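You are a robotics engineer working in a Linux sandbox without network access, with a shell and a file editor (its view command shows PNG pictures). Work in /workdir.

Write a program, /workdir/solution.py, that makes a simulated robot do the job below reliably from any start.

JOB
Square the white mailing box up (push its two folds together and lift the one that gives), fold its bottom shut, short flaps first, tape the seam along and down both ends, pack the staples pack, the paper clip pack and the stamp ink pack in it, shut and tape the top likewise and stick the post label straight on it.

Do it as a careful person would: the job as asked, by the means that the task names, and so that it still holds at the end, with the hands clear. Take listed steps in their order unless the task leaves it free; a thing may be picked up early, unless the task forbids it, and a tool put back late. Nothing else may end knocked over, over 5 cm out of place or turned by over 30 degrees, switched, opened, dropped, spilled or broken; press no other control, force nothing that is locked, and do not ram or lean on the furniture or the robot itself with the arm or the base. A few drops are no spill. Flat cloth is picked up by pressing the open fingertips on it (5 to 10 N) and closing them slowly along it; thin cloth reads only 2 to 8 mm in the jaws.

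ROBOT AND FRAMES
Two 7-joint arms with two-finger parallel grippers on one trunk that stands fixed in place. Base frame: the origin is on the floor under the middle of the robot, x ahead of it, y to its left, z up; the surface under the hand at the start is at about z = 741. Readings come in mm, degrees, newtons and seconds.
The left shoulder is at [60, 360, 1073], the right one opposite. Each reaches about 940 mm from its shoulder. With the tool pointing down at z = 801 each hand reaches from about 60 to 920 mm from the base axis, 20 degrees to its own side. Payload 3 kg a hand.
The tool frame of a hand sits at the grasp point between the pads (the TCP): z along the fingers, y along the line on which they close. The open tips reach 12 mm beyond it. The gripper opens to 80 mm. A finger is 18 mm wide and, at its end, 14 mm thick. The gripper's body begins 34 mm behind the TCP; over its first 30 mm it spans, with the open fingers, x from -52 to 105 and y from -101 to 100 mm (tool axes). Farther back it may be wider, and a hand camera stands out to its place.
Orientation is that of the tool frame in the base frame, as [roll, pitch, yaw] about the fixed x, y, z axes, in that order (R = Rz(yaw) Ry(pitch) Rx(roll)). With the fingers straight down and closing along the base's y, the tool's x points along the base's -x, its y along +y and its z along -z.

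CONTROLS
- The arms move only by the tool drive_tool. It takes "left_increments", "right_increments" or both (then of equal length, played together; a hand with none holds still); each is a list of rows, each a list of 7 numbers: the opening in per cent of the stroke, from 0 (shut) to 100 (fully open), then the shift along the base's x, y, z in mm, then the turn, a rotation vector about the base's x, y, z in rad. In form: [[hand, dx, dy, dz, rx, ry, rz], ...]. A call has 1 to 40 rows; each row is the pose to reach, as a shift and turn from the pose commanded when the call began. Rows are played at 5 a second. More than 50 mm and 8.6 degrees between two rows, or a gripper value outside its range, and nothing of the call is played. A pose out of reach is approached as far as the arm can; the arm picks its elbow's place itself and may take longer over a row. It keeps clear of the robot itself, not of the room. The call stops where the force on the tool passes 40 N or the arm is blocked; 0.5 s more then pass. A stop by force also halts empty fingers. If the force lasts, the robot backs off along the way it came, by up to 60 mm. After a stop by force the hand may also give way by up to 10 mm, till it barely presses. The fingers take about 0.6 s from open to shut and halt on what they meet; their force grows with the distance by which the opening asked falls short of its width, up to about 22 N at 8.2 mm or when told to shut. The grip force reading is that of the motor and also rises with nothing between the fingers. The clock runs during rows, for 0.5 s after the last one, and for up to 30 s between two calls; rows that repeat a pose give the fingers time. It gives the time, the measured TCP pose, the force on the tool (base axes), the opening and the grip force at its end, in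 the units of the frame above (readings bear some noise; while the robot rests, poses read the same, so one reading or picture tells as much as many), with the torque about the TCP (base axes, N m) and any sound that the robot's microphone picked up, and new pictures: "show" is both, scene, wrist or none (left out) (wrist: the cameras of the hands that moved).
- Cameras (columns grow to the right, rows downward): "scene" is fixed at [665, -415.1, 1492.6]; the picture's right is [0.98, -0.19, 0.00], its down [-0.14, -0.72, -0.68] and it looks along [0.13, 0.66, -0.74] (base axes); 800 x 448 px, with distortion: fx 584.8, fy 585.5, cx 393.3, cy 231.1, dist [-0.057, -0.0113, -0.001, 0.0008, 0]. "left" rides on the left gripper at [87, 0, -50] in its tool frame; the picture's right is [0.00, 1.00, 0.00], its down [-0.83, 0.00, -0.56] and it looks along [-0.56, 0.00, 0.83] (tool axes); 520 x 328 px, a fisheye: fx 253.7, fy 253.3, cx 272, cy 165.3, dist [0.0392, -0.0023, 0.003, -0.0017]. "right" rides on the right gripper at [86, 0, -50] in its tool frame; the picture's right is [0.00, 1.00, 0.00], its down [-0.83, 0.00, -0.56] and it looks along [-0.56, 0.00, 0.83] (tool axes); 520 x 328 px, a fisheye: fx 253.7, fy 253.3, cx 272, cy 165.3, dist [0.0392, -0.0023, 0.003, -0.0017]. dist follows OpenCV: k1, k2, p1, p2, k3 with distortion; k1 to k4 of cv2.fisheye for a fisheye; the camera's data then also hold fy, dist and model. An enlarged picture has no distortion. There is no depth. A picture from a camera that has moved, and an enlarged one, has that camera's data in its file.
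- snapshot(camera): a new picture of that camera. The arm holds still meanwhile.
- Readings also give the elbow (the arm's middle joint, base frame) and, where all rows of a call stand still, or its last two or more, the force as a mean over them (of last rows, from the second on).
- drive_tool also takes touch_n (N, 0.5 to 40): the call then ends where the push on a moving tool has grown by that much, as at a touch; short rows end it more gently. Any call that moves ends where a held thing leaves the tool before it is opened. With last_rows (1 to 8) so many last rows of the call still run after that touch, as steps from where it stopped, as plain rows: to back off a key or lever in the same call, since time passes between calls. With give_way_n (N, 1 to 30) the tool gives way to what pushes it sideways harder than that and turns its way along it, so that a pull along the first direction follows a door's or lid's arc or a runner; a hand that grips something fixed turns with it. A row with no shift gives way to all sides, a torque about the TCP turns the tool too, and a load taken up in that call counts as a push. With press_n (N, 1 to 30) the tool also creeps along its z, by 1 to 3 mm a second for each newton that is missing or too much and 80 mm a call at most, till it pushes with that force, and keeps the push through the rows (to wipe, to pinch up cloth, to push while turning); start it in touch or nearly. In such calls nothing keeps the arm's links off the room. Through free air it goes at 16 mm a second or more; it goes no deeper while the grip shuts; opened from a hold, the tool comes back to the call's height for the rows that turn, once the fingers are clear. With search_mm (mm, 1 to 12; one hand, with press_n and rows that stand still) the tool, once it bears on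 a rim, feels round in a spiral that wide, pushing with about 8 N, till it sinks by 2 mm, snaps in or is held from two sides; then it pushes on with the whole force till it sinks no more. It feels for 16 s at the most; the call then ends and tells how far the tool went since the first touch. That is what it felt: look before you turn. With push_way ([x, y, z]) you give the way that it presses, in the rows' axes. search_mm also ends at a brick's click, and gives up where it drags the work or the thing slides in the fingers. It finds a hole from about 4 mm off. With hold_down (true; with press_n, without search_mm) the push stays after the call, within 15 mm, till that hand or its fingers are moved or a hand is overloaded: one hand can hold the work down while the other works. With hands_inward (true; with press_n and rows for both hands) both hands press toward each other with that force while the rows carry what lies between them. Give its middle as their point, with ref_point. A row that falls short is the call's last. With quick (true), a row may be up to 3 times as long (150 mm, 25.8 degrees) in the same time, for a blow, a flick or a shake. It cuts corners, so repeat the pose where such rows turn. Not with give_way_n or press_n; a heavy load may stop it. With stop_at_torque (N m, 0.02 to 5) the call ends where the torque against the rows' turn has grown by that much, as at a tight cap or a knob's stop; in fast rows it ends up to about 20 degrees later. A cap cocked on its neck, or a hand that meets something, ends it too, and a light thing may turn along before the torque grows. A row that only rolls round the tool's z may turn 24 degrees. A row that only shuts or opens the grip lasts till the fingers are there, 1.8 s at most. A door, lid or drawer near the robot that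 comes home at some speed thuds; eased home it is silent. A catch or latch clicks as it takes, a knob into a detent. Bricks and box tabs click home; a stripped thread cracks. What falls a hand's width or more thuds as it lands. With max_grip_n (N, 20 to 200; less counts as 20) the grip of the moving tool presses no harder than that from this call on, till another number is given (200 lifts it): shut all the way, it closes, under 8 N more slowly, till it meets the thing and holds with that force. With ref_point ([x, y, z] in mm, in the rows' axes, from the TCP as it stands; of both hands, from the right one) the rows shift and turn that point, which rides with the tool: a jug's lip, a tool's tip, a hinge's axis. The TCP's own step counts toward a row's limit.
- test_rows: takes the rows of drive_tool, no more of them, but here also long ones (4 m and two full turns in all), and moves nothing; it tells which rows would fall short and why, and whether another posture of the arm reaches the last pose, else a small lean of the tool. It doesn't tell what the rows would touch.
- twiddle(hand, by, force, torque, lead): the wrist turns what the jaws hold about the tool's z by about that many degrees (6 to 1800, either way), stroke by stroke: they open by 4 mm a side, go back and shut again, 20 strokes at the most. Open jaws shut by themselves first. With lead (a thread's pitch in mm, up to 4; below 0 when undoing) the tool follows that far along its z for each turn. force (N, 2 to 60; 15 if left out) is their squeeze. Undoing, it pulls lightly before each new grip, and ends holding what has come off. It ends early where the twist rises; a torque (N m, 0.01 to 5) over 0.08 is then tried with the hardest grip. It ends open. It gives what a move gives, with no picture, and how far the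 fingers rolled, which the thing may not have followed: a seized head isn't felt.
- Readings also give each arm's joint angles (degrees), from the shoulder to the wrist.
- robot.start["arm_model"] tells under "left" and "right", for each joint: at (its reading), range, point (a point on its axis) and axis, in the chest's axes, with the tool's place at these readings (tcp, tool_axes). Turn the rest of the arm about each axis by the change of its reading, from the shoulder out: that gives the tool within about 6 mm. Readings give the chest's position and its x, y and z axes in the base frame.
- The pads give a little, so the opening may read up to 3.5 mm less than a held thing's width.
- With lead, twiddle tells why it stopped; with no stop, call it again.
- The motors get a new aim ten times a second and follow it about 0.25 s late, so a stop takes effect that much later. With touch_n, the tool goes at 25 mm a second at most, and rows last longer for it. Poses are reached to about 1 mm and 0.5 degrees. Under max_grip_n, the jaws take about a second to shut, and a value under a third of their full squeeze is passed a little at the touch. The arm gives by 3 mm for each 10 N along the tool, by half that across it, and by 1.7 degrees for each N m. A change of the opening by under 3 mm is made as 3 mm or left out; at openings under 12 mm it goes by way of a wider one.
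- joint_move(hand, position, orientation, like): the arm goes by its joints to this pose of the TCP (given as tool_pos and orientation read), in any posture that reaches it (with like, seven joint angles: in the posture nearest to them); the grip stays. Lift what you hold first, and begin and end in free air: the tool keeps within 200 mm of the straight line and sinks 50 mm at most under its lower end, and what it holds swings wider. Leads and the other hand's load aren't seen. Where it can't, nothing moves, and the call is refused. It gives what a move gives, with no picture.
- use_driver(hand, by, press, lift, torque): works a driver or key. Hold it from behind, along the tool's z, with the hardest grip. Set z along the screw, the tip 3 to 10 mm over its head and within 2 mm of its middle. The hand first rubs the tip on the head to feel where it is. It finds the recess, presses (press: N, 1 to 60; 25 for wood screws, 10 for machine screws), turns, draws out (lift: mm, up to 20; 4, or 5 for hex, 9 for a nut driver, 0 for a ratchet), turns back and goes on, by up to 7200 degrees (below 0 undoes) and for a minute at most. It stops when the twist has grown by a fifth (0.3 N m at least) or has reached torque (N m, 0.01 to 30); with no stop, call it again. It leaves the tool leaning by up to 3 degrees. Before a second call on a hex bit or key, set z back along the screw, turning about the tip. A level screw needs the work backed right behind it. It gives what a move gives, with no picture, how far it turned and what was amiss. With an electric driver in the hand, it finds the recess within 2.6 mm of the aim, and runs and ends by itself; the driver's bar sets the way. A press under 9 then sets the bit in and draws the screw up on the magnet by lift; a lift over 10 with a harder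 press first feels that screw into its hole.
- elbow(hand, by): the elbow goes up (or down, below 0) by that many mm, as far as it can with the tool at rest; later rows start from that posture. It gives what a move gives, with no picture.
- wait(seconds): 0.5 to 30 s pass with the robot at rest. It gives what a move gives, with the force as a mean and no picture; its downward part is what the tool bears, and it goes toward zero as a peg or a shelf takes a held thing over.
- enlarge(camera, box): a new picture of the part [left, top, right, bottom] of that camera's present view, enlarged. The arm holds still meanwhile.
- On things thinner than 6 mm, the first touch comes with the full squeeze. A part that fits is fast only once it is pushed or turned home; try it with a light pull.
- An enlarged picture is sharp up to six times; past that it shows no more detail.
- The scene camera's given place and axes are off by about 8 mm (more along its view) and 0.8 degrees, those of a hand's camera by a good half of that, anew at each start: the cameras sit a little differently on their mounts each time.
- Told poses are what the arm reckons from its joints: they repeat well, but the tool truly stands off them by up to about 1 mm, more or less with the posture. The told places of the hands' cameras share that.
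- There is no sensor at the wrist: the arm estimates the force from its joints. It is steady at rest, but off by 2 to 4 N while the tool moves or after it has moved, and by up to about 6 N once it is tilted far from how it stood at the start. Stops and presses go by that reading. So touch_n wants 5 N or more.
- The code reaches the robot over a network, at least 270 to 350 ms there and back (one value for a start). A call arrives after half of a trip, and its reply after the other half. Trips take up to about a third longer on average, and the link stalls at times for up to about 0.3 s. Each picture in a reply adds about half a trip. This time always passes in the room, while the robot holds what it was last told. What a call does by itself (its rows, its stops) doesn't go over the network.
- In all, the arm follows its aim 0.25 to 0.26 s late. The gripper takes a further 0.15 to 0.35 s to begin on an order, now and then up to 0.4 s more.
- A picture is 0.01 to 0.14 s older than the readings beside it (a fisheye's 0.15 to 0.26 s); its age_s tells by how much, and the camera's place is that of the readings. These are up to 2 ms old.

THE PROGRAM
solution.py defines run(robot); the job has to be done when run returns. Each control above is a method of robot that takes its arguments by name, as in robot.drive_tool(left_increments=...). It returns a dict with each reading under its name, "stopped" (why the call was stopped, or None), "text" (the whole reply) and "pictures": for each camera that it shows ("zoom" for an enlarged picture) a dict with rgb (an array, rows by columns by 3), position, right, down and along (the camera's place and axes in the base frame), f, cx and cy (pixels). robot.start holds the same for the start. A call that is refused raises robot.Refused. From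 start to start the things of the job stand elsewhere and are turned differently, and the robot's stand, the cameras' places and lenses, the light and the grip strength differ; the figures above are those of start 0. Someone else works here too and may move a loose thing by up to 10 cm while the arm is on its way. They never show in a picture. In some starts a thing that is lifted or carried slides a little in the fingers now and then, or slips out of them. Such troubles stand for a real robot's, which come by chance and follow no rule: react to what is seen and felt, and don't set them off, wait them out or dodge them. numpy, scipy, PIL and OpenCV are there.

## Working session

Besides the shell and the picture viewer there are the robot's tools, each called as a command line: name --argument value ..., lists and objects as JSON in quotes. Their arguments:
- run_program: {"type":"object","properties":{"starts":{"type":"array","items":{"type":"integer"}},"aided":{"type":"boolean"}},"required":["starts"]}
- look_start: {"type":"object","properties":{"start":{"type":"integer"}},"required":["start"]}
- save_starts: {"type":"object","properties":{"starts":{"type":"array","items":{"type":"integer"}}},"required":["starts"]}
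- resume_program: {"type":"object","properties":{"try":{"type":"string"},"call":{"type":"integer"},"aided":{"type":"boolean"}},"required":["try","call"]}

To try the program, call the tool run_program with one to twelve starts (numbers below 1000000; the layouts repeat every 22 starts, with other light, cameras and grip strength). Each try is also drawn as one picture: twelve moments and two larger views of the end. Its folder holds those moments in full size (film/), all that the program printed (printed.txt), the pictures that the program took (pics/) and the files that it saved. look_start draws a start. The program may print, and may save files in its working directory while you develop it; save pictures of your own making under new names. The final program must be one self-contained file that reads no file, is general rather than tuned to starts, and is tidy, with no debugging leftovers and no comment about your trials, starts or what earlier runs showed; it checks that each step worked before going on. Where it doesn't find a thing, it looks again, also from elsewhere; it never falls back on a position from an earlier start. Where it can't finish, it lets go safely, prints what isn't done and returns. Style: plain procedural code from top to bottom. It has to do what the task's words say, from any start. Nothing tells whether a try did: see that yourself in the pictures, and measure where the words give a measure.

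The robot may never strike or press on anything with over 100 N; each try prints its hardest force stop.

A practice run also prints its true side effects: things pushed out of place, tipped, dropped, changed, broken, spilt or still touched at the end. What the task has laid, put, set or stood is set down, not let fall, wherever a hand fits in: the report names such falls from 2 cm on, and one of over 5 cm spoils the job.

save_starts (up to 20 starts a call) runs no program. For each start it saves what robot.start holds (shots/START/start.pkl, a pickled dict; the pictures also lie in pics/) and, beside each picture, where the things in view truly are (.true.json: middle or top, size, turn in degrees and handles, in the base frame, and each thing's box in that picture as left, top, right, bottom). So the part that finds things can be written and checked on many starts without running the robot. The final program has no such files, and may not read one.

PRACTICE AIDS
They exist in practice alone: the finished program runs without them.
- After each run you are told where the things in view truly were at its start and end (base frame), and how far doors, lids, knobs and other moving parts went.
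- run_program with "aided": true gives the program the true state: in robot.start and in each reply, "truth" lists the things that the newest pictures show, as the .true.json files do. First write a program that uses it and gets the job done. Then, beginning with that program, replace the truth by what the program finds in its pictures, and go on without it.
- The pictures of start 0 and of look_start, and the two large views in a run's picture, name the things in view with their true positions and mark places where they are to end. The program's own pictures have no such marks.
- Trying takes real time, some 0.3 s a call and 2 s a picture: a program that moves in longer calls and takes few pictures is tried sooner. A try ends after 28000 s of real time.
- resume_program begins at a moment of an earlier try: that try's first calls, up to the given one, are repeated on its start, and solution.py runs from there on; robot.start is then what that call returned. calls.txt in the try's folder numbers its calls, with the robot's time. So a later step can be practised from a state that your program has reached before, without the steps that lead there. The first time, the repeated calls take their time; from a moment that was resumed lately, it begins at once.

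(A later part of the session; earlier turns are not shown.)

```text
truly, at the start (base frame, mm): staples pack middle [829.0, 139.0, 771.0], turned -101.0 degrees; white mailing box inside top [651.0, -142.0, 824.0], turned -110.0 degrees; paper clip pack middle [916.0, 116.0, 768.0], turned -111.0 degrees; stamp ink pack middle [849.0, 36.0, 771.0], turned -17.0 degrees; post label middle [707.0, -487.0, 820.0], turned -133.0 degrees; white mailing box back bottom flap middle [557.0, -267.0, 756.0], turned to 0.0 degrees (shut 90.0, open 0.0); white mailing box back wall middle [641.0, -298.0, 756.0], turned to 178.0 degrees (shut 90.0, open 0.0); white mailing box right bottom flap middle [549.0, -301.0, 749.0], turned to -0.0 degrees (shut 90.0, open 0.0); white mailing box back top flap middle [724.0, -329.0, 756.0], turned to 0.0 degrees (shut 90.0, open 0.0); white mailing box front bottom flap middle [610.0, -126.0, 747.0], turned to 0.0 degrees (shut 90.0, open 0.0); white mailing box left bottom flap middle [626.0, -95.0, 753.0], turned to 0.0 degrees (shut 90.0, open 0.0); white mailing box left wall middle [705.0, -124.0, 753.0], turned to 2.0 degrees (shut 90.0, open 0.0); white mailing box front top flap middle [776.0, -188.0, 747.0], turned to 0.0 degrees (shut 90.0, open 0.0); white mailing box left top flap middle [785.0, -154.0, 753.0], turned to 0.0 degrees (shut 90.0, open 0.0); label feeder middle [732.0, -510.0, 783.0], turned -133.0 degrees; red tape gun middle [518.0, -576.0, 774.0], turned -110.0 degrees
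truly, at the end (base frame, mm): white mailing box middle [652.0, -201.0, 798.0], turned 180.0 degrees; post label middle [660.0, -83.0, 850.0], turned -90.0 degrees; red tape gun middle [519.0, -572.0, 774.0], turned -110.0 degrees; white mailing box back top flap middle [646.0, -85.0, 848.0], turned to 90.4 degrees (shut 90.0, open 0.0); white mailing box back wall middle [647.0, -47.0, 797.0], turned to 92.5 degrees (shut 90.0, open 0.0); white mailing box right top flap middle [576.0, -122.0, 841.0], turned to 94.9 degrees (shut 90.0, open 0.0); white mailing box front top flap middle [652.0, -163.0, 848.0], turned to 90.3 degrees (shut 90.0, open 0.0); white mailing box right wall middle [537.0, -123.0, 798.0], turned to 87.5 degrees (shut 90.0, open 0.0); label feeder middle [732.0, -510.0, 783.0], turned -133.0 degrees
truly, parts that move: white mailing box back bottom flap turns from 90 (shut) to 0 (open) degrees: 0 at the start, 0 to 90.4 on the way, 90 at the end; white mailing box back wall turns from 90 (shut) to 0 (open) degrees: 178 at the start, 45 to 178 on the way, 92.5 at the end; white mailing box right bottom flap turns from 90 (shut) to 0 (open) degrees: -0 at the start, -0.1 to 154.8 on the way, 89.9 at the end; white mailing box back top flap turns from 90 (shut) to 0 (open) degrees: 0 at the start, -105.4 to 90.4 on the way, 90.4 at the end; white mailing box front bottom flap turns from 90 (shut) to 0 (open) degrees: 0 at the start, 0 to 90.4 on the way, 90 at the end; white mailing box left bottom flap turns from 90 (shut) to 0 (open) degrees: 0 at the start, 0 to 151.4 on the way, 89.7 at the end; white mailing box left wall turns from 90 (shut) to 0 (open) degrees: 2 at the start, 2 to 135 on the way, 87.5 at the end; white mailing box front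 top flap turns from 90 (shut) to 0 (open) degrees: 0 at the start, -116 to 90.4 on the way, 90.3 at the end
Could not square it up: stopped in row 34 (right hand): the force on the tool passed its limit at 40 N (the readings are from after the stop); the commanded pose is now the measured one.

start 140: the program ran to its end; ended at 1524 s after 705 calls; force stops 0; side effects: none; picture: runs/084_start140/film.png
truly, at the start (base frame, mm): white mailing box middle [713.0, 178.0, 740.0], turned -93.0 degrees; staples pack middle [727.0, 486.0, 763.0], turned -68.0 degrees; white mailing box inside top [668.0, 180.0, 816.0], turned -93.0 degrees; paper clip pack middle [812.0, 514.0, 761.0], turned -78.0 degrees; stamp ink pack middle [799.0, 410.0, 764.0], turned 16.0 degrees; post label middle [924.0, -170.0, 813.0], turned -89.0 degrees; white mailing box left bottom flap middle [630.0, 217.0, 746.0], turned to 0.0 degrees (shut 90.0, open 0.0); white mailing box right bottom flap middle [619.0, -3.0, 742.0], turned to -0.0 degrees (shut 90.0, open 0.0); white mailing box back bottom flap middle [617.0, 32.0, 749.0], turned to 0.0 degrees (shut 90.0, open 0.0); white mailing box front bottom flap middle [624.0, 182.0, 740.0], turned to 0.0 degrees (shut 90.0, open 0.0); white mailing box left wall middle [714.0, 213.0, 746.0], turned to 2.0 degrees (shut 90.0, open 0.0); white mailing box right wall middle [704.0, -7.0, 742.0], turned to 2.0 degrees (shut 90.0, open 0.0); white mailing box back wall middle [705.0, 28.0, 749.0], turned to 178.0 degrees (shut 90.0, open 0.0); order board middle [782.0, 462.0, 742.0], turned -72.0 degrees; white mailing box left top flap middle [799.0, 209.0, 746.0], turned to 0.0 degrees (shut 90.0, open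 0.0); white mailing box right top flap middle [789.0, -11.0, 742.0], turned to -0.0 degrees (shut 90.0, open 0.0)
truly, at the end (base frame, mm): white mailing box middle [663.0, 142.0, 790.0], turned -5.0 degrees; post label middle [662.0, 107.0, 843.0], turned -95.0 degrees; red tape gun middle [767.0, -273.0, 767.0], turned -64.0 degrees; white mailing box left top flap middle [587.0, 72.0, 836.0], turned to 91.1 degrees (shut 90.0, open 0.0); white mailing box back wall middle [657.0, -12.0, 790.0], turned to 92.5 degrees (shut 90.0, open 0.0); white mailing box back top flap middle [660.0, 26.0, 841.0], turned to 90.3 degrees (shut 90.0, open 0.0); white mailing box front top flap middle [660.0, 103.0, 841.0], turned to 90.3 degrees (shut 90.0, open 0.0); white mailing box left wall middle [549.0, 74.0, 790.0], turned to 87.5 degrees (shut 90.0, open 0.0)
truly, parts that move: white mailing box left bottom flap turns from 90 (shut) to 0 (open) degrees: 0 at the start, 0 to 153 on the way, 89.9 at the end; white mailing box right bottom flap turns from 90 (shut) to 0 (open) degrees: -0 at the start, -0.2 to 151.9 on the way, 89.7 at the end; white mailing box back bottom flap turns from 90 (shut) to 0 (open) degrees: 0 at the start, -0.1 to 90.4 on the way, 90 at the end; white mailing box front bottom flap turns from 90 (shut) to 0 (open) degrees: 0 at the start, 0 to 90.4 on the way, 90 at the end; white mailing box left wall turns from 90 (shut) to 0 (open) degrees: 2 at the start, 2 to 135 on the way, 87.5 at the end; white mailing box right wall turns from 90 (shut) to 0 (open) degrees: 2 at the start, 2 to 135 on the way, 87.5 at the end; white mailing box back wall turns from 90 (shut) to 0 (open) degrees: 178 at the start, 45 to 178 on the way, 92.5 at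 the end; white mailing box left top flap turns from 90 (shut) to 0 (open) degrees: 0 at the start, -0.3 to 150.4 on the way, 91.1 at the end
Could not tape the top: the tape gun has slipped out of the jaws.

start 141: the program ran to its end; ended at 1457 s after 675 calls; force stops 1, the hardest at 40 N; side effects: none; picture: runs/084_start141/film.png
truly, at the start (base frame, mm): white mailing box middle [712.0, 3.0, 743.0], turned -101.0 degrees; staples pack middle [779.0, 320.0, 767.0], turned -85.0 degrees; white mailing box inside top [669.0, 11.0, 820.0], turned -101.0 degrees; paper clip pack middle [869.0, 321.0, 765.0], turned -95.0 degrees; stamp ink pack middle [826.0, 226.0, 768.0], turned -1.0 degrees; post label middle [850.0, -333.0, 817.0], turned -92.0 degrees; white mailing box back bottom flap middle [597.0, -127.0, 753.0], turned to 0.0 degrees (shut 90.0, open 0.0); white mailing box right bottom flap middle [594.0, -163.0, 746.0], turned to -0.0 degrees (shut 90.0, open 0.0); white mailing box back wall middle [684.0, -144.0, 753.0], turned to 178.0 degrees (shut 90.0, open 0.0); white mailing box right wall middle [677.0, -179.0, 746.0], turned to 2.0 degrees (shut 90.0, open 0.0); white mailing box front bottom flap middle [625.0, 20.0, 743.0], turned to 0.0 degrees (shut 90.0, open 0.0); order board middle [825.0, 281.0, 746.0], turned -89.0 degrees; white mailing box left bottom flap middle [636.0, 54.0, 750.0], turned to 0.0 degrees (shut 90.0, open 0.0); white mailing box back top flap middle [771.0, -161.0, 753.0], turned to 0.0 degrees (shut 90.0, open 0.0); white mailing box right top flap middle [761.0, -195.0, 746.0], turned to -0.0 degrees (shut 90.0, open 0.0); white mailing box left wall middle [719.0, 37.0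, 750.0], turned to 2.0 degrees (shut 90.0, open 0.0)
truly, at the end (base frame, mm): white mailing box middle [650.0, -46.0, 794.0], turned 175.0 degrees; post label middle [656.0, 73.0, 847.0], turned -95.0 degrees; red tape gun middle [637.0, -421.0, 771.0], turned -84.0 degrees; white mailing box right top flap middle [580.0, 39.0, 839.0], turned to 92.3 degrees (shut 90.0, open 0.0); white mailing box front top flap middle [653.0, -8.0, 845.0], turned to 90.3 degrees (shut 90.0, open 0.0); white mailing box back top flap middle [653.0, 70.0, 845.0], turned to 90.3 degrees (shut 90.0, open 0.0); white mailing box back wall middle [657.0, 108.0, 794.0], turned to 92.5 degrees (shut 90.0, open 0.0); white mailing box right wall middle [542.0, 41.0, 794.0], turned to 87.5 degrees (shut 90.0, open 0.0)
truly, parts that move: white mailing box back bottom flap turns from 90 (shut) to 0 (open) degrees: 0 at the start, 0 to 90.4 on the way, 90 at the end; white mailing box right bottom flap turns from 90 (shut) to 0 (open) degrees: -0 at the start, -0.1 to 151.7 on the way, 89.9 at the end; white mailing box back wall turns from 90 (shut) to 0 (open) degrees: 178 at the start, 45 to 178 on the way, 92.5 at the end; white mailing box right wall turns from 90 (shut) to 0 (open) degrees: 2 at the start, 2 to 135 on the way, 87.5 at the end; white mailing box front bottom flap turns from 90 (shut) to 0 (open) degrees: 0 at the start, 0 to 90.4 on the way, 90 at the end; white mailing box left bottom flap turns from 90 (shut) to 0 (open) degrees: 0 at the start, 0 to 153.7 on the way, 90.1 at the end; white mailing box back top flap turns from 90 (shut) to 0 (open) degrees: 0 at the start, -106.4 to 90.4 on the way, 90.3 at the end; white mailing box right top flap turns from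 90 (shut) to 0 (open) degrees: -0 at the start, -0 to 152.4 on the way, 92.3 at the end

start 142: the program ran to its end; ended at 1481 s after 682 calls; force stops 0; side effects: none; picture: runs/084_start142/film.png
truly, at the start (base frame, mm): staples pack middle [654.0, 600.0, 761.0], turned -74.0 degrees; white mailing box inside top [635.0, 264.0, 814.0], turned -97.0 degrees; paper clip pack middle [742.0, 618.0, 758.0], turned -84.0 degrees; stamp ink pack middle [717.0, 516.0, 761.0], turned 10.0 degrees; post label middle [840.0, -35.0, 811.0], turned -63.0 degrees; white mailing box right bottom flap middle [573.0, 85.0, 740.0], turned to -0.0 degrees (shut 90.0, open 0.0); white mailing box back bottom flap middle [573.0, 120.0, 746.0], turned to 0.0 degrees (shut 90.0, open 0.0); white mailing box right wall middle [658.0, 75.0, 740.0], turned to 2.0 degrees (shut 90.0, open 0.0); white mailing box back wall middle [662.0, 110.0, 746.0], turned to 178.0 degrees (shut 90.0, open 0.0); white mailing box left bottom flap middle [599.0, 303.0, 744.0], turned to 0.0 degrees (shut 90.0, open 0.0); white mailing box front bottom flap middle [591.0, 269.0, 737.0], turned to 0.0 degrees (shut 90.0, open 0.0)
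truly, at the end (base frame, mm): white mailing box middle [590.0, 63.0, 788.0], turned -175.0 degrees; post label middle [576.0, 183.0, 841.0], turned -85.0 degrees; red tape gun middle [673.0, -169.0, 764.0], turned -79.0 degrees; white mailing box front top flap middle [587.0, 101.0, 838.0], turned to 90.3 degrees (shut 90.0, open 0.0); white mailing box back top flap middle [575.0, 178.0, 838.0], turned to 90.3 degrees (shut 90.0, open 0.0); white mailing box back wall middle [572.0, 216.0, 788.0], turned to 92.5 degrees (shut 90.0, open 0.0); white mailing box right top flap middle [508.0, 135.0, 834.0], turned to 91.7 degrees (shut 90.0, open 0.0); white mailing box right wall middle [470.0, 131.0, 788.0], turned to 87.5 degrees (shut 90.0, open 0.0)
truly, parts that move: white mailing box right bottom flap turns from 90 (shut) to 0 (open) degrees: -0 at the start, -0.1 to 153.8 on the way, 90.2 at the end; white mailing box back bottom flap turns from 90 (shut) to 0 (open) degrees: 0 at the start, 0 to 90.4 on the way, 90 at the end; white mailing box right wall turns from 90 (shut) to 0 (open) degrees: 2 at the start, 2 to 135 on the way, 87.5 at the end; white mailing box back wall turns from 90 (shut) to 0 (open) degrees: 178 at the start, 45 to 178 on the way, 92.5 at the end; white mailing box left bottom flap turns from 90 (shut) to 0 (open) degrees: 0 at the start, 0 to 153.3 on the way, 89.9 at the end; white mailing box front bottom flap turns from 90 (shut) to 0 (open) degrees: 0 at the start, 0 to 90.4 on the way, 90 at the end; white mailing box back top flap turns from 90 (shut) to 0 (open) degrees: 0 at the start, -106.9 to 90.4 on the way, 90.3 at the end; white mailing box right top flap turns from 90 (shut) to 0 (open) degrees: -0 at the start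, -0 to 151.5 on the way, 91.7 at the end

start 143: the program ran to its end; ended at 1482 s after 684 calls; force stops 0; side effects: none; picture: runs/084_start143/film.png
truly, at the start (base frame, mm): staples pack middle [831.0, 148.0, 760.0], turned -92.0 degrees; white mailing box inside top [685.0, -123.0, 813.0], turned -122.0 degrees; paper clip pack middle [921.0, 138.0, 757.0], turned -102.0 degrees; stamp ink pack middle [865.0, 48.0, 760.0], turned -8.0 degrees; post label middle [783.0, -465.0, 809.0], turned -83.0 degrees; white mailing box right bottom flap middle [553.0, -258.0, 738.0], turned to -0.0 degrees (shut 90.0, open 0.0); white mailing box back bottom flap middle [568.0, -227.0, 745.0], turned to 0.0 degrees (shut 90.0, open 0.0); white mailing box back wall middle [643.0, -274.0, 745.0], turned to 178.0 degrees (shut 90.0, open 0.0); white mailing box back top flap middle [719.0, -321.0, 745.0], turned to 0.0 degrees (shut 90.0, open 0.0); red tape gun middle [613.0, -510.0, 763.0], turned -94.0 degrees; white mailing box left bottom flap middle [670.0, -72.0, 743.0], turned to 0.0 degrees (shut 90.0, open 0.0); white mailing box front bottom flap middle [648.0, -100.0, 736.0], turned to 0.0 degrees (shut 90.0, open 0.0); order board middle [872.0, 103.0, 738.0], turned -96.0 degrees; label feeder middle [816.0, -461.0, 772.0], turned -83.0 degrees; white mailing box left wall middle [742.0, -117.0, 743.0], turned to 2.0 degrees (shut 90.0, open 0.0); white mailing box front top flap middle [798.0, -194.0, 736.0], turned to 0.0 degrees (shut 90.0, open 0.0)
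truly, at the end (base frame, mm): white mailing box middle [677.0, -174.0, 787.0], turned -178.0 degrees; post label middle [667.0, -54.0, 839.0], turned -88.0 degrees; red tape gun middle [616.0, -504.0, 763.0], turned -98.0 degrees; white mailing box right top flap middle [597.0, -99.0, 831.0], turned to 94.1 degrees (shut 90.0, open 0.0); white mailing box back wall middle [664.0, -21.0, 787.0], turned to 92.5 degrees (shut 90.0, open 0.0); white mailing box back top flap middle [666.0, -59.0, 837.0], turned to 90.4 degrees (shut 90.0, open 0.0); white mailing box right wall middle [559.0, -102.0, 787.0], turned to 87.5 degrees (shut 90.0, open 0.0); white mailing box front top flap middle [676.0, -136.0, 837.0], turned to 90.3 degrees (shut 90.0, open 0.0)
truly, parts that move: white mailing box right bottom flap turns from 90 (shut) to 0 (open) degrees: -0 at the start, -0.3 to 154.3 on the way, 89.7 at the end; white mailing box back bottom flap turns from 90 (shut) to 0 (open) degrees: 0 at the start, -0.1 to 90.4 on the way, 90 at the end; white mailing box back wall turns from 90 (shut) to 0 (open) degrees: 178 at the start, 45 to 178 on the way, 92.5 at the end; white mailing box back top flap turns from 90 (shut) to 0 (open) degrees: 0 at the start, -105.9 to 90.4 on the way, 90.4 at the end; white mailing box left bottom flap turns from 90 (shut) to 0 (open) degrees: 0 at the start, 0 to 150.5 on the way, 89.7 at the end; white mailing box front bottom flap turns from 90 (shut) to 0 (open) degrees: 0 at the start, 0 to 90.4 on the way, 90 at the end; white mailing box left wall turns from 90 (shut) to 0 (open) degrees: 2 at the start, 2 to 135 on the way, 87.5 at the end; white mailing box front top flap turns from 90 (shut) to 0 (open) degrees: 0 at the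 start, -113.7 to 90.4 on the way, 90.3 at the end

start 144: the program ran to its end; ended at 1412 s after 680 calls; force stops 1, the hardest at 40 N; side effects: none; picture: runs/084_start144/film.png
truly, at the start (base frame, mm): white mailing box middle [730.0, 11.0, 743.0], turned -87.0 degrees; staples pack middle [768.0, 323.0, 766.0], turned -83.0 degrees; white mailing box inside top [685.0, 9.0, 819.0], turned -87.0 degrees; paper clip pack middle [858.0, 327.0, 764.0], turned -93.0 degrees; stamp ink pack middle [818.0, 230.0, 767.0], turned 1.0 degrees; post label middle [856.0, -315.0, 816.0], turned -91.0 degrees; white mailing box back bottom flap middle [650.0, -144.0, 752.0], turned to 0.0 degrees (shut 90.0, open 0.0); white mailing box back wall middle [738.0, -138.0, 752.0], turned to 178.0 degrees (shut 90.0, open 0.0); red tape gun middle [665.0, -378.0, 770.0], turned -70.0 degrees; white mailing box front bottom flap middle [641.0, 6.0, 743.0], turned to 0.0 degrees (shut 90.0, open 0.0); white mailing box left bottom flap middle [643.0, 41.0, 749.0], turned to 0.0 degrees (shut 90.0, open 0.0); white mailing box back top flap middle [827.0, -133.0, 752.0], turned to 0.0 degrees (shut 90.0, open 0.0); white mailing box left wall middle [728.0, 46.0, 749.0], turned to 2.0 degrees (shut 90.0, open 0.0); label feeder middle [889.0, -316.0, 778.0], turned -91.0 degrees; white mailing box front top flap middle [819.0, 16.0, 743.0], turned to 0.0 degrees (shut 90.0, open 0.0); white mailing box left top flap middle [813.0, 51.0, 749.0], turned to 0.0 degrees (shut 90.0, open 0.0)
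truly, at the end (base frame, mm): white mailing box middle [665.0, -45.0, 793.0], turned 174.0 degrees; post label middle [675.0, 74.0, 846.0], turned -96.0 degrees; red tape gun middle [666.0, -375.0, 770.0], turned -70.0 degrees; white mailing box right top flap middle [597.0, 41.0, 838.0], turned to 93.8 degrees (shut 90.0, open 0.0); white mailing box front top flap middle [670.0, -7.0, 844.0], turned to 90.3 degrees (shut 90.0, open 0.0); white mailing box back top flap middle [672.0, 70.0, 844.0], turned to 90.4 degrees (shut 90.0, open 0.0); white mailing box right wall middle [559.0, 44.0, 793.0], turned to 87.5 degrees (shut 90.0, open 0.0); white mailing box back wall middle [676.0, 108.0, 793.0], turned to 92.5 degrees (shut 90.0, open 0.0)
truly, parts that move: white mailing box back bottom flap turns from 90 (shut) to 0 (open) degrees: 0 at the start, 0 to 90.4 on the way, 90 at the end; white mailing box back wall turns from 90 (shut) to 0 (open) degrees: 178 at the start, 45 to 178 on the way, 92.5 at the end; white mailing box front bottom flap turns from 90 (shut) to 0 (open) degrees: 0 at the start, 0 to 90.4 on the way, 90 at the end; white mailing box left bottom flap turns from 90 (shut) to 0 (open) degrees: 0 at the start, 0 to 153.6 on the way, 90.2 at the end; white mailing box back top flap turns from 90 (shut) to 0 (open) degrees: 0 at the start, -107.9 to 90.4 on the way, 90.4 at the end; white mailing box left wall turns from 90 (shut) to 0 (open) degrees: 2 at the start, 2 to 135 on the way, 87.5 at the end; white mailing box front top flap turns from 90 (shut) to 0 (open) degrees: 0 at the start, -109.4 to 90.4 on the way, 90.3 at the end; white mailing box left top flap turns from 90 (shut) to 0 (open) degrees: 0 at the start, 0 to 153.6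 on the way, 93.1 at the end

start 145: the program ran to its end; ended at 1482 s after 693 calls; force stops 0; side effects: none; picture: runs/084_start145/film.png
truly, at the start (base frame, mm): white mailing box middle [724.0, -136.0, 742.0], turned -86.0 degrees; staples pack middle [827.0, 138.0, 766.0], turned -98.0 degrees; white mailing box inside top [679.0, -139.0, 819.0], turned -86.0 degrees; paper clip pack middle [915.0, 119.0, 763.0], turned -108.0 degrees; stamp ink pack middle [850.0, 36.0, 766.0], turned -14.0 degrees; post label middle [765.0, -531.0, 815.0], turned -99.0 degrees; white mailing box back bottom flap middle [646.0, -292.0, 751.0], turned to 0.2 degrees (shut 90.0, open 0.0); red tape gun middle [604.0, -532.0, 769.0], turned -111.0 degrees; order board middle [862.0, 89.0, 744.0], turned -102.0 degrees; white mailing box back wall middle [734.0, -285.0, 751.0], turned to 178.0 degrees (shut 90.0, open 0.0); label feeder middle [797.0, -536.0, 778.0], turned -99.0 degrees; white mailing box front bottom flap middle [635.0, -142.0, 742.0], turned to 0.0 degrees (shut 90.0, open 0.0); white mailing box left wall middle [721.0, -101.0, 749.0], turned to 2.0 degrees (shut 90.0, open 0.0); white mailing box left bottom flap middle [636.0, -107.0, 749.0], turned to 0.0 degrees (shut 90.0, open 0.0); white mailing box back top flap middle [823.0, -279.0, 751.0], turned to 0.0 degrees (shut 90.0, open 0.0); white mailing box left top flap middle [806.0, -95.0, 749.0], turned to 0.0 degrees (shut 90.0, open 0.0)
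truly, at the end (base frame, mm): white mailing box middle [656.0, -48.0, 793.0], turned 0.0 degrees; post label middle [652.0, -82.0, 845.0], turned -90.0 degrees; red tape gun middle [601.0, -521.0, 769.0], turned -107.0 degrees; white mailing box left top flap middle [585.0, -123.0, 837.0], turned to 94.1 degrees (shut 90.0, open 0.0); white mailing box front top flap middle [656.0, -86.0, 843.0], turned to 90.4 degrees (shut 90.0, open 0.0); white mailing box left wall middle [546.0, -124.0, 793.0], turned to 88.4 degrees (shut 90.0, open 0.0); white mailing box back top flap middle [660.0, -163.0, 843.0], turned to 90.3 degrees (shut 90.0, open 0.0); white mailing box back wall middle [660.0, -201.0, 793.0], turned to 91.6 degrees (shut 90.0, open 0.0)
truly, parts that move: white mailing box back bottom flap turns from 90 (shut) to 0 (open) degrees: 0.2 at the start, 0.2 to 90.5 on the way, 90 at the end; white mailing box back wall turns from 90 (shut) to 0 (open) degrees: 178 at the start, 45 to 178 on the way, 91.6 at the end; white mailing box front bottom flap turns from 90 (shut) to 0 (open) degrees: 0 at the start, 0 to 90.4 on the way, 90.1 at the end; white mailing box left wall turns from 90 (shut) to 0 (open) degrees: 2 at the start, 2 to 135 on the way, 88.4 at the end; white mailing box left bottom flap turns from 90 (shut) to 0 (open) degrees: 0 at the start, 0 to 152 on the way, 89.8 at the end; white mailing box back top flap turns from 90 (shut) to 0 (open) degrees: 0 at the start, -115.6 to 90.4 on the way, 90.3 at the end; white mailing box left top flap turns from 90 (shut) to 0 (open) degrees: 0 at the start, 0 to 155.2 on the way, 94.1 at the end; white mailing box front top flap turns from 90 (shut) to 0 (open) degrees: 0 at the start, -107.1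 to 90.5 on the way, 90.4 at the end

start 146: the program ran to its end; ended at 1454 s after 675 calls; force stops 0; side effects: none; picture: runs/084_start146/film.png
truly, at the start (base frame, mm): white mailing box middle [730.0, -17.0, 736.0], turned -103.0 degrees; staples pack middle [811.0, 267.0, 760.0], turned -89.0 degrees; white mailing box inside top [687.0, -6.0, 813.0], turned -103.0 degrees; paper clip pack middle [901.0, 262.0, 757.0], turned -99.0 degrees; stamp ink pack middle [851.0, 169.0, 760.0], turned -5.0 degrees; post label middle [825.0, -370.0, 809.0], turned -68.0 degrees; white mailing box back bottom flap middle [609.0, -142.0, 745.0], turned to 0.0 degrees (shut 90.0, open 0.0); white mailing box right bottom flap middle [605.0, -177.0, 739.0], turned to -0.0 degrees (shut 90.0, open 0.0); white mailing box back wall middle [696.0, -163.0, 745.0], turned to 178.0 degrees (shut 90.0, open 0.0); white mailing box right wall middle [687.0, -197.0, 739.0], turned to 2.0 degrees (shut 90.0, open 0.0); white mailing box front bottom flap middle [644.0, 4.0, 736.0], turned to 0.0 degrees (shut 90.0, open 0.0); white mailing box left bottom flap middle [656.0, 37.0, 742.0], turned to 0.0 degrees (shut 90.0, open 0.0); white mailing box right top flap middle [770.0, -216.0, 739.0], turned to -0.0 degrees (shut 90.0, open 0.0); white mailing box back top flap middle [782.0, -183.0, 745.0], turned to 0.0 degrees (shut 90.0, open 0.0); white mailing box left wall middle [738.0, 17.0, 742.0], turned to 2.0 degrees (shut 90.0, open 0.0); order board middle [854.0, 224.0, 738.0], turned -93.0 degrees
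truly, at the end (base frame, mm): white mailing box middle [648.0, -108.0, 787.0], turned 168.0 degrees; post label middle [668.0, 9.0, 839.0], turned -102.0 degrees; red tape gun middle [626.0, -456.0, 763.0], turned -86.0 degrees; white mailing box right top flap middle [589.0, -15.0, 831.0], turned to 93.0 degrees (shut 90.0, open 0.0); white mailing box front top flap middle [656.0, -70.0, 837.0], turned to 90.3 degrees (shut 90.0, open 0.0); white mailing box back top flap middle [666.0, 7.0, 837.0], turned to 90.3 degrees (shut 90.0, open 0.0); white mailing box back wall middle [674.0, 44.0, 787.0], turned to 92.5 degrees (shut 90.0, open 0.0); white mailing box right wall middle [552.0, -9.0, 787.0], turned to 87.5 degrees (shut 90.0, open 0.0)
truly, parts that move: white mailing box back bottom flap turns from 90 (shut) to 0 (open) degrees: 0 at the start, 0 to 90.4 on the way, 90 at the end; white mailing box right bottom flap turns from 90 (shut) to 0 (open) degrees: -0 at the start, -0.1 to 154 on the way, 90.4 at the end; white mailing box back wall turns from 90 (shut) to 0 (open) degrees: 178 at the start, 45 to 178 on the way, 92.5 at the end; white mailing box right wall turns from 90 (shut) to 0 (open) degrees: 2 at the start, 2 to 135 on the way, 87.5 at the end; white mailing box front bottom flap turns from 90 (shut) to 0 (open) degrees: 0 at the start, 0 to 90.4 on the way, 90 at the end; white mailing box left bottom flap turns from 90 (shut) to 0 (open) degrees: 0 at the start, 0 to 151.7 on the way, 89.7 at the end; white mailing box right top flap turns from 90 (shut) to 0 (open) degrees: -0 at the start, -0 to 153.3 on the way, 93 at the end; white mailing box back top flap turns from 90 (shut) to 0 (open) degrees: 0 at the start, -106.2 to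 90.4 on the way, 90.3 at the end

start 147: the program ran to its end; ended at 1483 s after 692 calls; force stops 1, the hardest at 40 N; side effects: none; picture: runs/084_start147/film.png
truly, at the start (base frame, mm): white mailing box middle [701.0, -101.0, 751.0], turned -70.0 degrees; staples pack middle [796.0, 181.0, 775.0], turned -96.0 degrees; white mailing box inside top [659.0, -116.0, 828.0], turned -70.0 degrees; paper clip pack middle [885.0, 166.0, 773.0], turned -106.0 degrees; stamp ink pack middle [824.0, 80.0, 776.0], turned -12.0 degrees; post label middle [748.0, -431.0, 825.0], turned -119.0 degrees; white mailing box back bottom flap middle [669.0, -272.0, 761.0], turned to 0.0 degrees (shut 90.0, open 0.0); white mailing box right bottom flap middle [685.0, -304.0, 754.0], turned to -0.0 degrees (shut 90.0, open 0.0); white mailing box front bottom flap middle [617.0, -132.0, 751.0], turned to 0.0 degrees (shut 90.0, open 0.0); order board middle [834.0, 134.0, 754.0], turned -100.0 degrees; white mailing box back wall middle [753.0, -241.0, 761.0], turned to 178.0 degrees (shut 90.0, open 0.0); white mailing box left bottom flap middle [609.0, -97.0, 758.0], turned to 0.0 degrees (shut 90.0, open 0.0); red tape gun middle [569.0, -534.0, 779.0], turned -104.0 degrees; label feeder middle [777.0, -447.0, 787.0], turned -119.0 degrees; white mailing box left wall middle [689.0, -68.0, 758.0], turned to 2.0 degrees (shut 90.0, open 0.0); white mailing box back top flap middle [836.0, -211.0, 761.0], turned to 0.0 degrees (shut 90.0, open 0.0)
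truly, at the end (base frame, mm): white mailing box middle [639.0, -169.0, 802.0], turned 173.0 degrees; post label middle [649.0, -47.0, 855.0], turned -97.0 degrees; red tape gun middle [570.0, -530.0, 779.0], turned -105.0 degrees; white mailing box back top flap middle [646.0, -53.0, 853.0], turned to 90.4 degrees (shut 90.0, open 0.0); white mailing box back wall middle [650.0, -15.0, 802.0], turned to 92.5 degrees (shut 90.0, open 0.0); white mailing box front top flap middle [643.0, -131.0, 853.0], turned to 90.3 degrees (shut 90.0, open 0.0); white mailing box right top flap middle [571.0, -82.0, 847.0], turned to 93.2 degrees (shut 90.0, open 0.0); white mailing box right wall middle [533.0, -79.0, 802.0], turned to 87.5 degrees (shut 90.0, open 0.0)
truly, parts that move: white mailing box back bottom flap turns from 90 (shut) to 0 (open) degrees: 0 at the start, 0 to 90.4 on the way, 90 at the end; white mailing box right bottom flap turns from 90 (shut) to 0 (open) degrees: -0 at the start, -0.1 to 154.5 on the way, 90.5 at the end; white mailing box front bottom flap turns from 90 (shut) to 0 (open) degrees: 0 at the start, 0 to 90.4 on the way, 90 at the end; white mailing box back wall turns from 90 (shut) to 0 (open) degrees: 178 at the start, 45 to 178 on the way, 92.5 at the end; white mailing box left bottom flap turns from 90 (shut) to 0 (open) degrees: 0 at the start, 0 to 152.4 on the way, 89.7 at the end; white mailing box left wall turns from 90 (shut) to 0 (open) degrees: 2 at the start, 2 to 135 on the way, 87.5 at the end; white mailing box back top flap turns from 90 (shut) to 0 (open) degrees: 0 at the start, -106 to 90.4 on the way, 90.4 at the end; white mailing box right top flap turns from 90 (shut) to 0 (open) degrees: -0 at the start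, -0 to 153.9 on the way, 93.2 at the end
```

```bash
cd /workdir && cp solution.py final_084.py; ls runs/084_start141 runs/084_start141/film | head -40; for s in 139 141 144 147; do echo == $s; grep -n -i "stop" runs/084_start$s/calls.txt | grep -v -i "touch" | cut -c1-260 | head; done; head -5 runs/084_start141/calls.txt | cut -c1-300
```

```text
runs/084_start141:
calls.txt
film
film.png
pics
printed.txt
solution.py

runs/084_start141/film:
00_0s.png
01_77s.png
02_128s.png
03_235s.png
04_368s.png
05_581s.png
06_693s.png
07_845s.png
08_970s.png
09_1170s.png
10_1349s.png
11_1457s.png
== 139
== 141
== 144
== 147
1 0.2 s snapshot
2 0.7 s snapshot
3 1.2 s snapshot
4 5.4 s joint_move
5 6.5 s drive_tool
```

View /workdir/runs/084_start141/film.png

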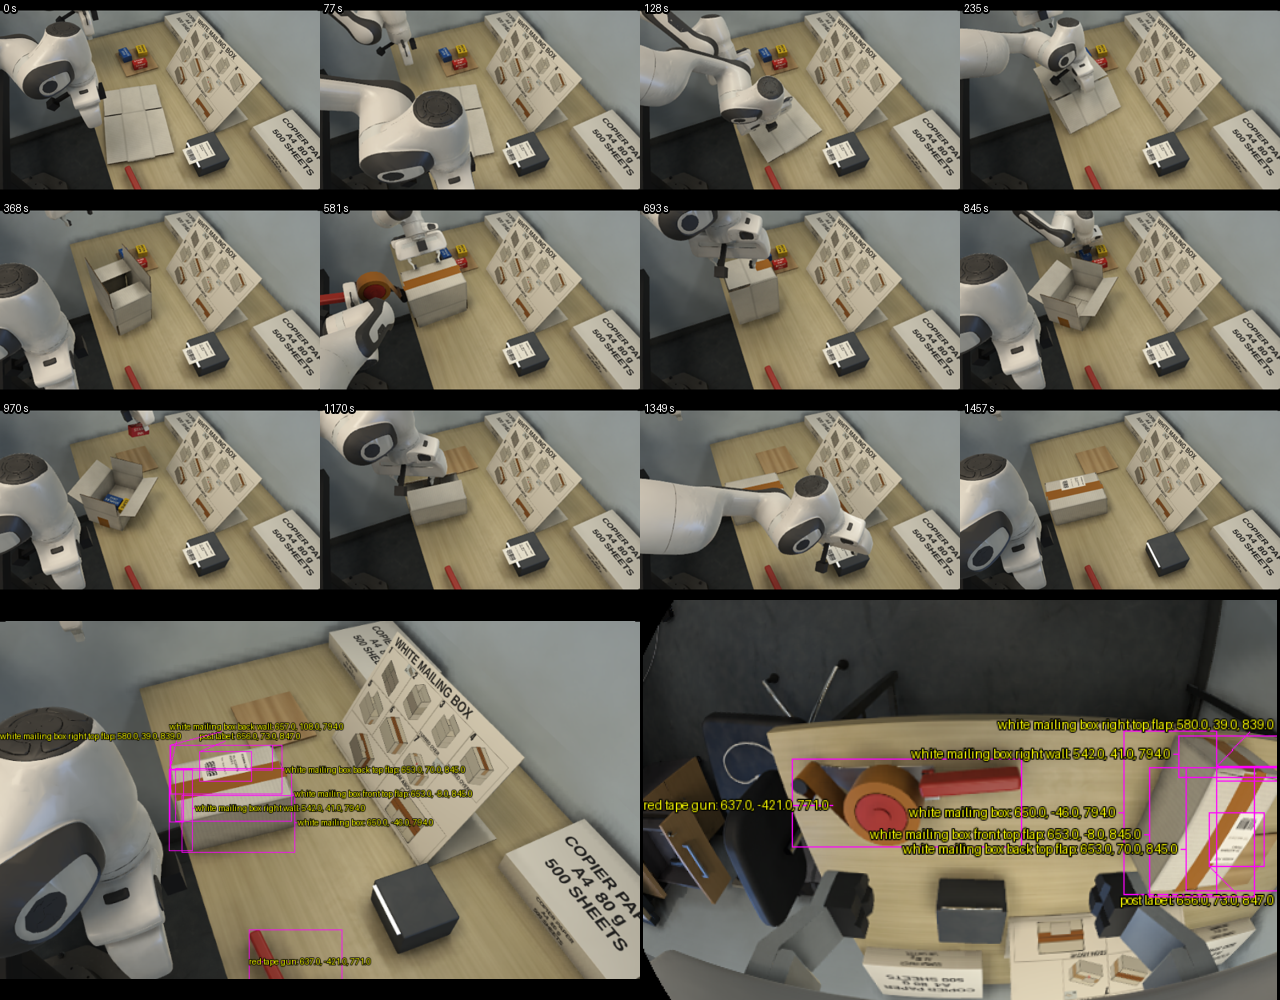

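```bash
cd /workdir && cat > ends.py <<'E'
import sys,glob,cv2,numpy as np
run=sys.argv[1]
ims=[]
for d in sorted(glob.glob('runs/%s_start*'%run)):
    f=sorted(glob.glob(d+'/film/*.png'))[-1]
    im=cv2.imread(f); im=cv2.resize(im,(600,336),interpolation=cv2.INTER_AREA)
    cv2.putText(im,d[-3:],(5,20),0,.7,(0,255,255),2); ims.append(im)
while len(ims)%3: ims.append(ims[0]*0)
cv2.imwrite('v/a.png',np.vstack([np.hstack(ims[i:i+3]) for i in range(0,len(ims),3)]))
E
python3 ends.py 084; ls runs/084_start141/pics | grep png | tr '\n' ' '; tail -5 runs/084_start141/calls.txt; awk '{print $4,$5,$6,$7,$8}' runs/084_start141/calls.txt | sort | uniq -c | sort -rn | head
```

```text
000_left.png 000_right.png 000_scene.png 001_left.png 002_right.png 003_scene.png 009_right.png 013_right.png 017_right.png 024_left.png 028_left.png 032_left.png 035_left.png 039_right.png 040_scene.png 056_left.png 057_right.png 067_left.png 069_right.png 070_scene.png 085_left.png 086_right.png 089_right.png 098_left.png 099_right.png 100_scene.png 116_left.png 117_right.png 126_left.png 127_right.png 128_scene.png 144_left.png 145_right.png 158_left.png 159_right.png 160_scene.png 178_left.png 179_right.png 184_left.png 185_right.png 186_scene.png 197_left.png 198_right.png 205_left.png 206_scene.png 218_left.png 219_right.png 231_left.png 232_right.png 233_scene.png 247_left.png 248_right.png 251_right.png 256_right.png 267_left.png 271_left.png 272_scene.png 321_left.png 322_right.png 325_left.png 328_right.png 340_left.png 341_right.png 342_scene.png 358_left.png 359_right.png 371_left.png 372_right.png 373_scene.png 389_left.png 390_right.png 398_left.png 399_right.png 400_scene.png 411_left.png 412_right.png 419_left.png 420_scene.png 431_left.png 432_right.png 437_left.png 441_left.png 445_left.png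 452_left.png 453_scene.png 454_left.png 460_left.png 467_left.png 471_left.png 475_left.png 481_left.png 482_scene.png 483_left.png 489_left.png 495_left.png 500_left.png 503_left.png 510_left.png 511_scene.png 512_left.png 518_left.png 526_left.png 527_right.png 528_scene.png 539_left.png 540_right.png 549_left.png 550_scene.png 561_left.png 562_right.png 574_left.png 575_right.png 576_scene.png 590_left.png 591_right.png 594_right.png 598_right.png 608_left.png 612_left.png 613_scene.png 659_left.png 660_right.png 663_left.png 666_right.png 673_right.png 678_right.png 688_right.png 693_right.png 694_scene.png 711_left.png 712_scene.png 722_left.png 723_right.png 671 1448.2 s snapshot
672 1451.8 s joint_move
673 1452.9 s drive_tool
674 1455.5 s joint_move
675 1456.5 s drive_tool
    350 drive_tool    
    189 joint_move    
    130 snapshot    
      6 wait    
```

View /workdir/v/a.png

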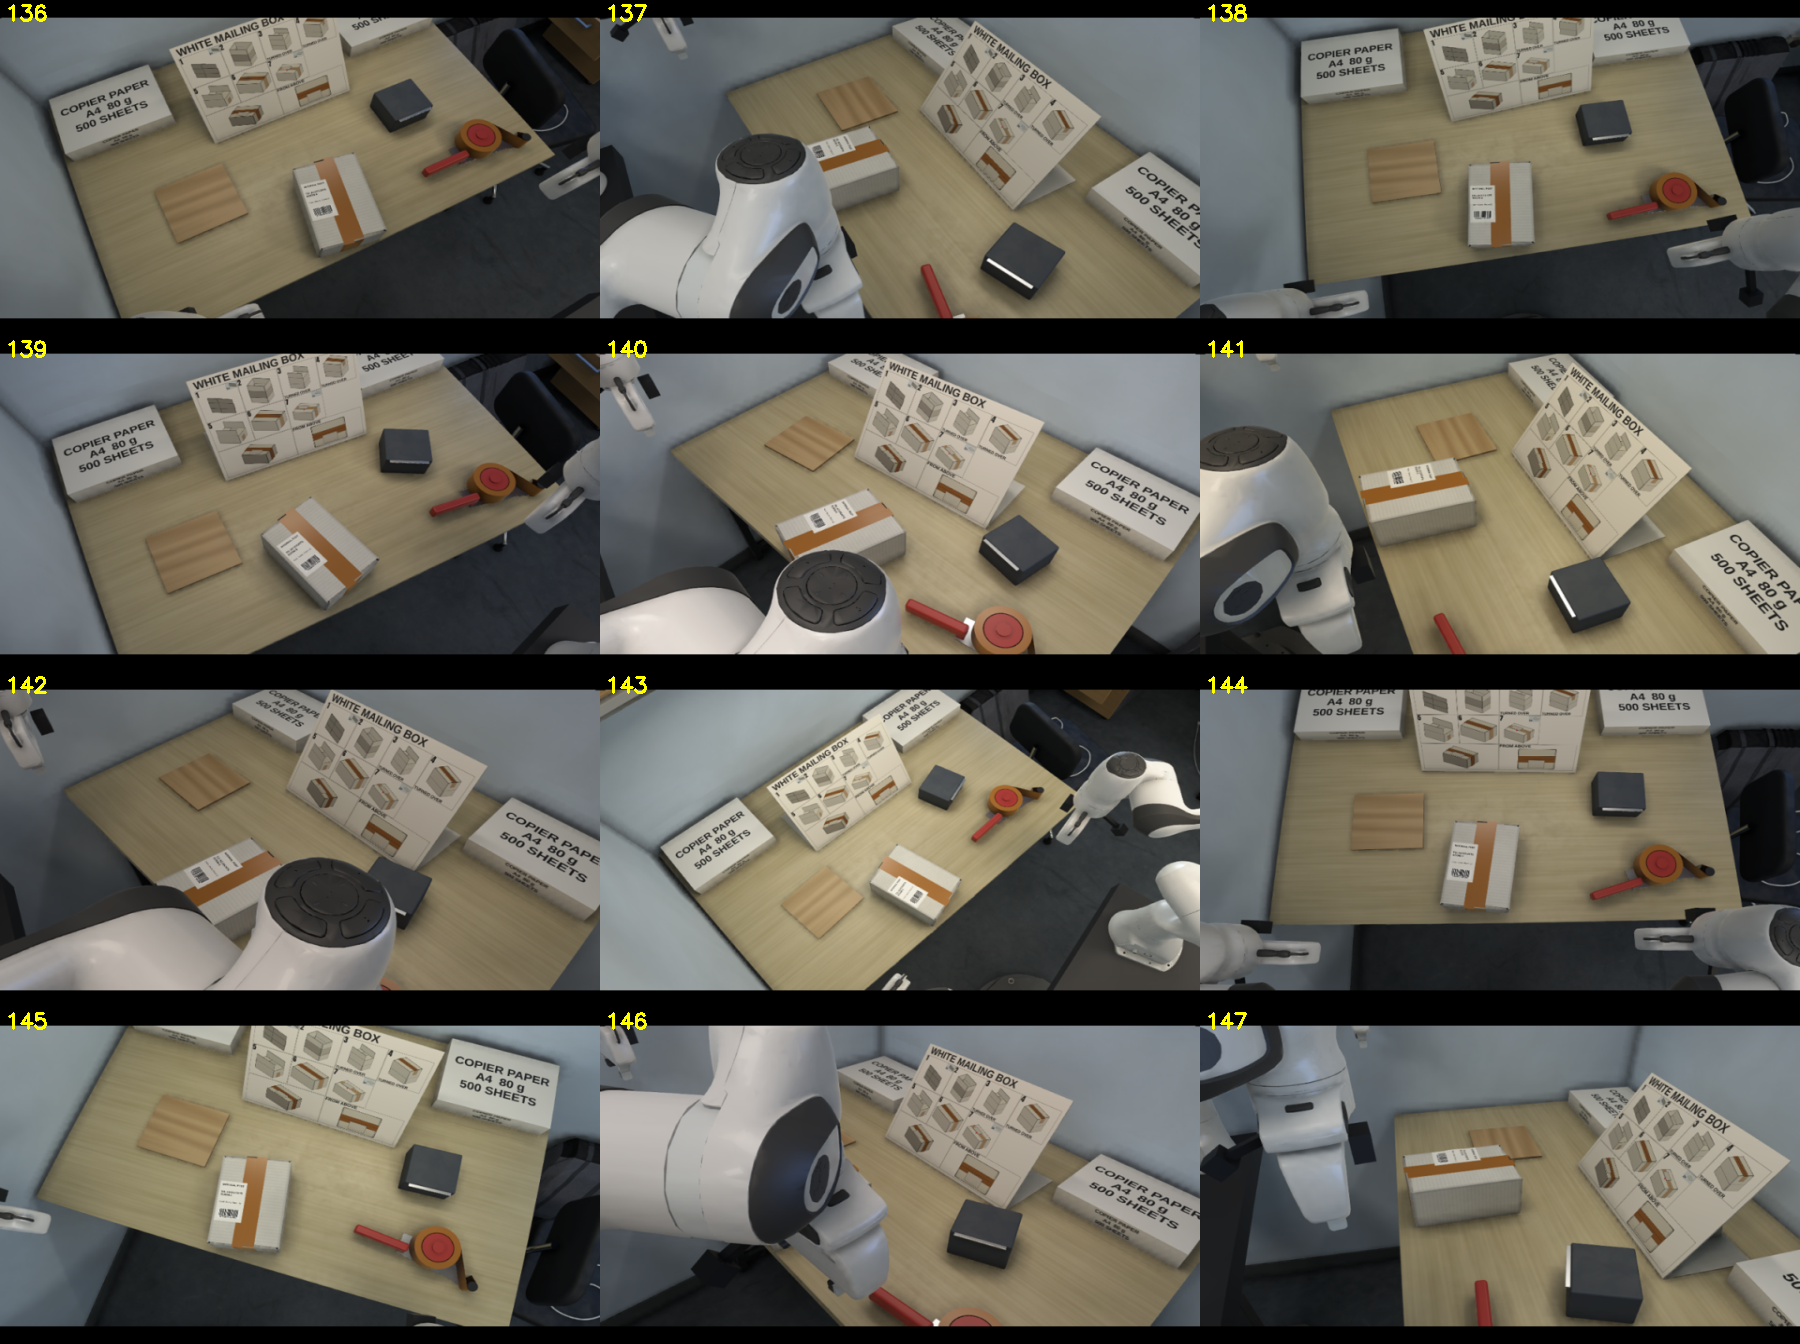

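```bash
cd /workdir && grep -n "suppress(Trouble)" solution.py; sed -n '/^def drive/,/^def pictures/p' solution.py | head -120
```

```text
1178:        with suppress(Trouble):
1784:    with suppress(Trouble):                       # the label may jerk at the jaws as they shut
1841:        with suppress(Trouble):
1851:    with suppress(Trouble):
1860:        with suppress(Trouble):
```

```bash
cd /workdir && sed -n 1170,1185p solution.py; sed -n '/^def check_tape/,/^def /p;/^def tape_seam/,/^def /p' solution.py; grep -n "def .*tape" solution.py; for s in 136 140 145; do ls runs/084_start$s/pics | grep png | sed 's/.png//; s/_left/L/; s/_right/R/; s/_scene/S/' | tr '\n' ' '; echo; done
```

```text
    raise Trouble("the %s was not found as it should be" % name)


def look_for_fallen(hand, name):
    """Find a thing that has left the jaws, from three sides or more."""
    pics = []
    for swing, far in ((-20, 400), (25, 400), (0, 300), (45, 330), (-40, 330), (10, 460)):
        middle = middle_of(name)
        with suppress(Trouble):
            view(hand, middle, heading(middle - 360 * SIDE[hand] * Y) + swing * SIDE[hand], far, 60)
            pics += pictures([hand])
            match, F = search_fallen(name, pics[-3:]) if len(pics) > 1 else (0, None)
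            if match > ENOUGH / 2:
                put(name, F)
            if match > ENOUGH and len(pics) > 2:
                return F
def tape_seam(top):
    if not holds("right", "tape gun"):
        find_gun()
        fetch_gun()
    run_tape(top)
    reform(long=90, short=90)
    carry_out("put the tape gun back", put_gun_back)
    check(not holds("right", "tape gun"), "the tape gun is still in the hand")
    del S["homes"]["tape gun"]
    pics = expect(long=90, short=90, taped=True)
    F = facing(S["at"]["box"])
    shares = [coloured(pics, at(F, list(product(range(-104, 105, 8), (-8, 8), [top + 2]))), "tape")]
    for hand, (end, azimuth) in zip(HANDS if F[1, 3] > 0 else HANDS[::-1], ((1, -115), (-1, -30))):
        tab = at(F, list(product([end * (HALF_L + 4)], (-8, 8), top - np.arange(14, 43, 4))))
        view(hand, tab[0], heading(F[:3, 0]) + azimuth * SIDE[hand], 320, 44)
        pics += pictures([hand])
        shares.append(coloured(pics[-1:], tab, "tape"))
    if np.any(np.less(shares, (0.92, 0.7, 0.7))):
        reform(taped=False)
        raise Trouble("the tape does not lie all along the seam")


def turn_box_over():
610:def box_blocks(stance, shear, upper, lower, taped):
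1585:def run_tape(top):
1652:def tape_seam(top):
000L 000R 000S 001L 002R 003S 009R 013R 017R 024L 028L 032L 035L 039R 040S 057L 058R 068L 069R 070S 085L 086R 089R 098L 099R 100S 116L 118R 126L 127R 128S 144L 145R 158L 159R 161S 180L 181R 190L 191R 192S 203L 204R 212L 213S 226L 227R 239L 240R 241S 255L 256R 259R 265R 276L 280L 281S 329L 330R 334L 337R 350L 351R 352S 369L 371R 383L 384R 385S 401L 402R 410L 411R 412S 423L 424R 431R 432S 443L 444R 449L 453L 457L 464L 465S 466L 472L 478L 482L 485L 491L 492S 493L 499L 503L 508L 511L 517L 518S 519L 525L 533L 534R 535S 545L 546R 554R 556S 568L 569R 581L 582R 583S 597L 598R 601R 605R 615L 619L 620S 666L 667R 671R 674L 679R 683R 694R 699R 700S 717L 718S 728L 729R 
000L 000R 000S 001L 002R 003S 011R 015R 018R 026L 030L 034L 037L 041R 042S 058L 059R 071L 072R 073S 088L 089R 092R 102L 103R 104S 120L 121R 129L 130R 131S 146L 147R 160L 161R 162S 181L 182R 191L 192R 193S 204L 205R 213L 214S 227L 228R 241L 242R 243S 257L 258R 261R 266R 275L 280L 281S 328L 329R 333L 336R 349L 350R 351S 368L 369R 383L 384R 385S 402L 403R 411L 412R 413S 424L 425R 433L 434S 445L 446R 451L 455L 459L 466L 467S 468L 474L 480L 484L 487L 493L 494S 495L 501L 506L 510L 513L 519L 520S 521L 527L 535L 536R 537S 547L 548R 556R 557S 569L 570R 581L 582R 583S 597L 598R 601R 605R 615L 616R 619R 622R 625R 629R 633R 642L 646L 647S 691L 692R 696L 699R 706R 710R 721R 726R 727S 743L 744S 753L 754R 
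000L 000R 000S 001L 002R 003S 009R 013R 017R 026L 030L 034L 037L 041R 042S 059L 060R 071L 072R 073S 089L 090R 094R 103L 104R 105S 122L 123R 132L 133R 134S 149L 150R 164L 165R 166S 184L 185R 194L 195R 196S 207L 208R 215L 216S 228L 229R 240L 242R 243S 257L 258R 261R 270R 282L 286L 287S 335L 336R 339R 342L 354L 355R 356S 372L 373R 386L 387R 388S 404L 405R 413L 414R 415S 426L 427R 435R 436S 448L 449R 454L 458L 462L 473L 474S 475L 481L 488L 492L 495L 502L 503S 504L 510L 515L 520L 523L 531L 532S 533L 539L 547L 548R 549S 559L 560R 568R 569S 580L 581R 593L 594R 595S 608L 609R 613R 617R 626L 630L 631S 676L 677R 680R 683L 689R 693R 704R 709R 710S 730L 731S 740L 741R 
```

```bash
cd /workdir && cat > proof.py <<'E'
import sys,glob,cv2,os,numpy as np
run=sys.argv[1]; starts=sys.argv[2:]
rows=[]
for s in starts:
    d='runs/%s_start%s/pics/'%(run,s)
    fs=sorted(os.path.basename(f) for f in glob.glob(d+'*.png'))
    n=[int(f[:3]) for f in fs]
    gaps=[i for i in range(1,len(n)) if n[i]-n[i-1]>38]
    b,t=gaps[0],gaps[-1]
    # packed: last left,scene,left triple
    k=[i for i in range(len(fs)-2) if 'left' in fs[i] and 'scene' in fs[i+1] and 'left' in fs[i+2] and n[i+2]-n[i]<=3][-1]
    pick=[fs[b+2],fs[b+3],fs[k+3],fs[t+2],fs[t+3]]
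    ims=[]
    for f in pick:
        im=cv2.imread(d+f)[::-1,::-1].copy(); im=im[:,70:450]
        im=im.copy(); cv2.putText(im,s+' '+f[:-4],(5,18),0,.55,(0,255,255),2); ims.append(im)
    rows.append(np.hstack(ims))
cv2.imwrite('v/%s.png'%starts[0],np.vstack(rows))
E
python3 proof.py 084 136 137 138 139; python3 proof.py 084 140 141 142 143; python3 proof.py 084 144 145 146 147; ls v/1*.png
```

```text
v/136.png
v/140.png
v/144.png
```

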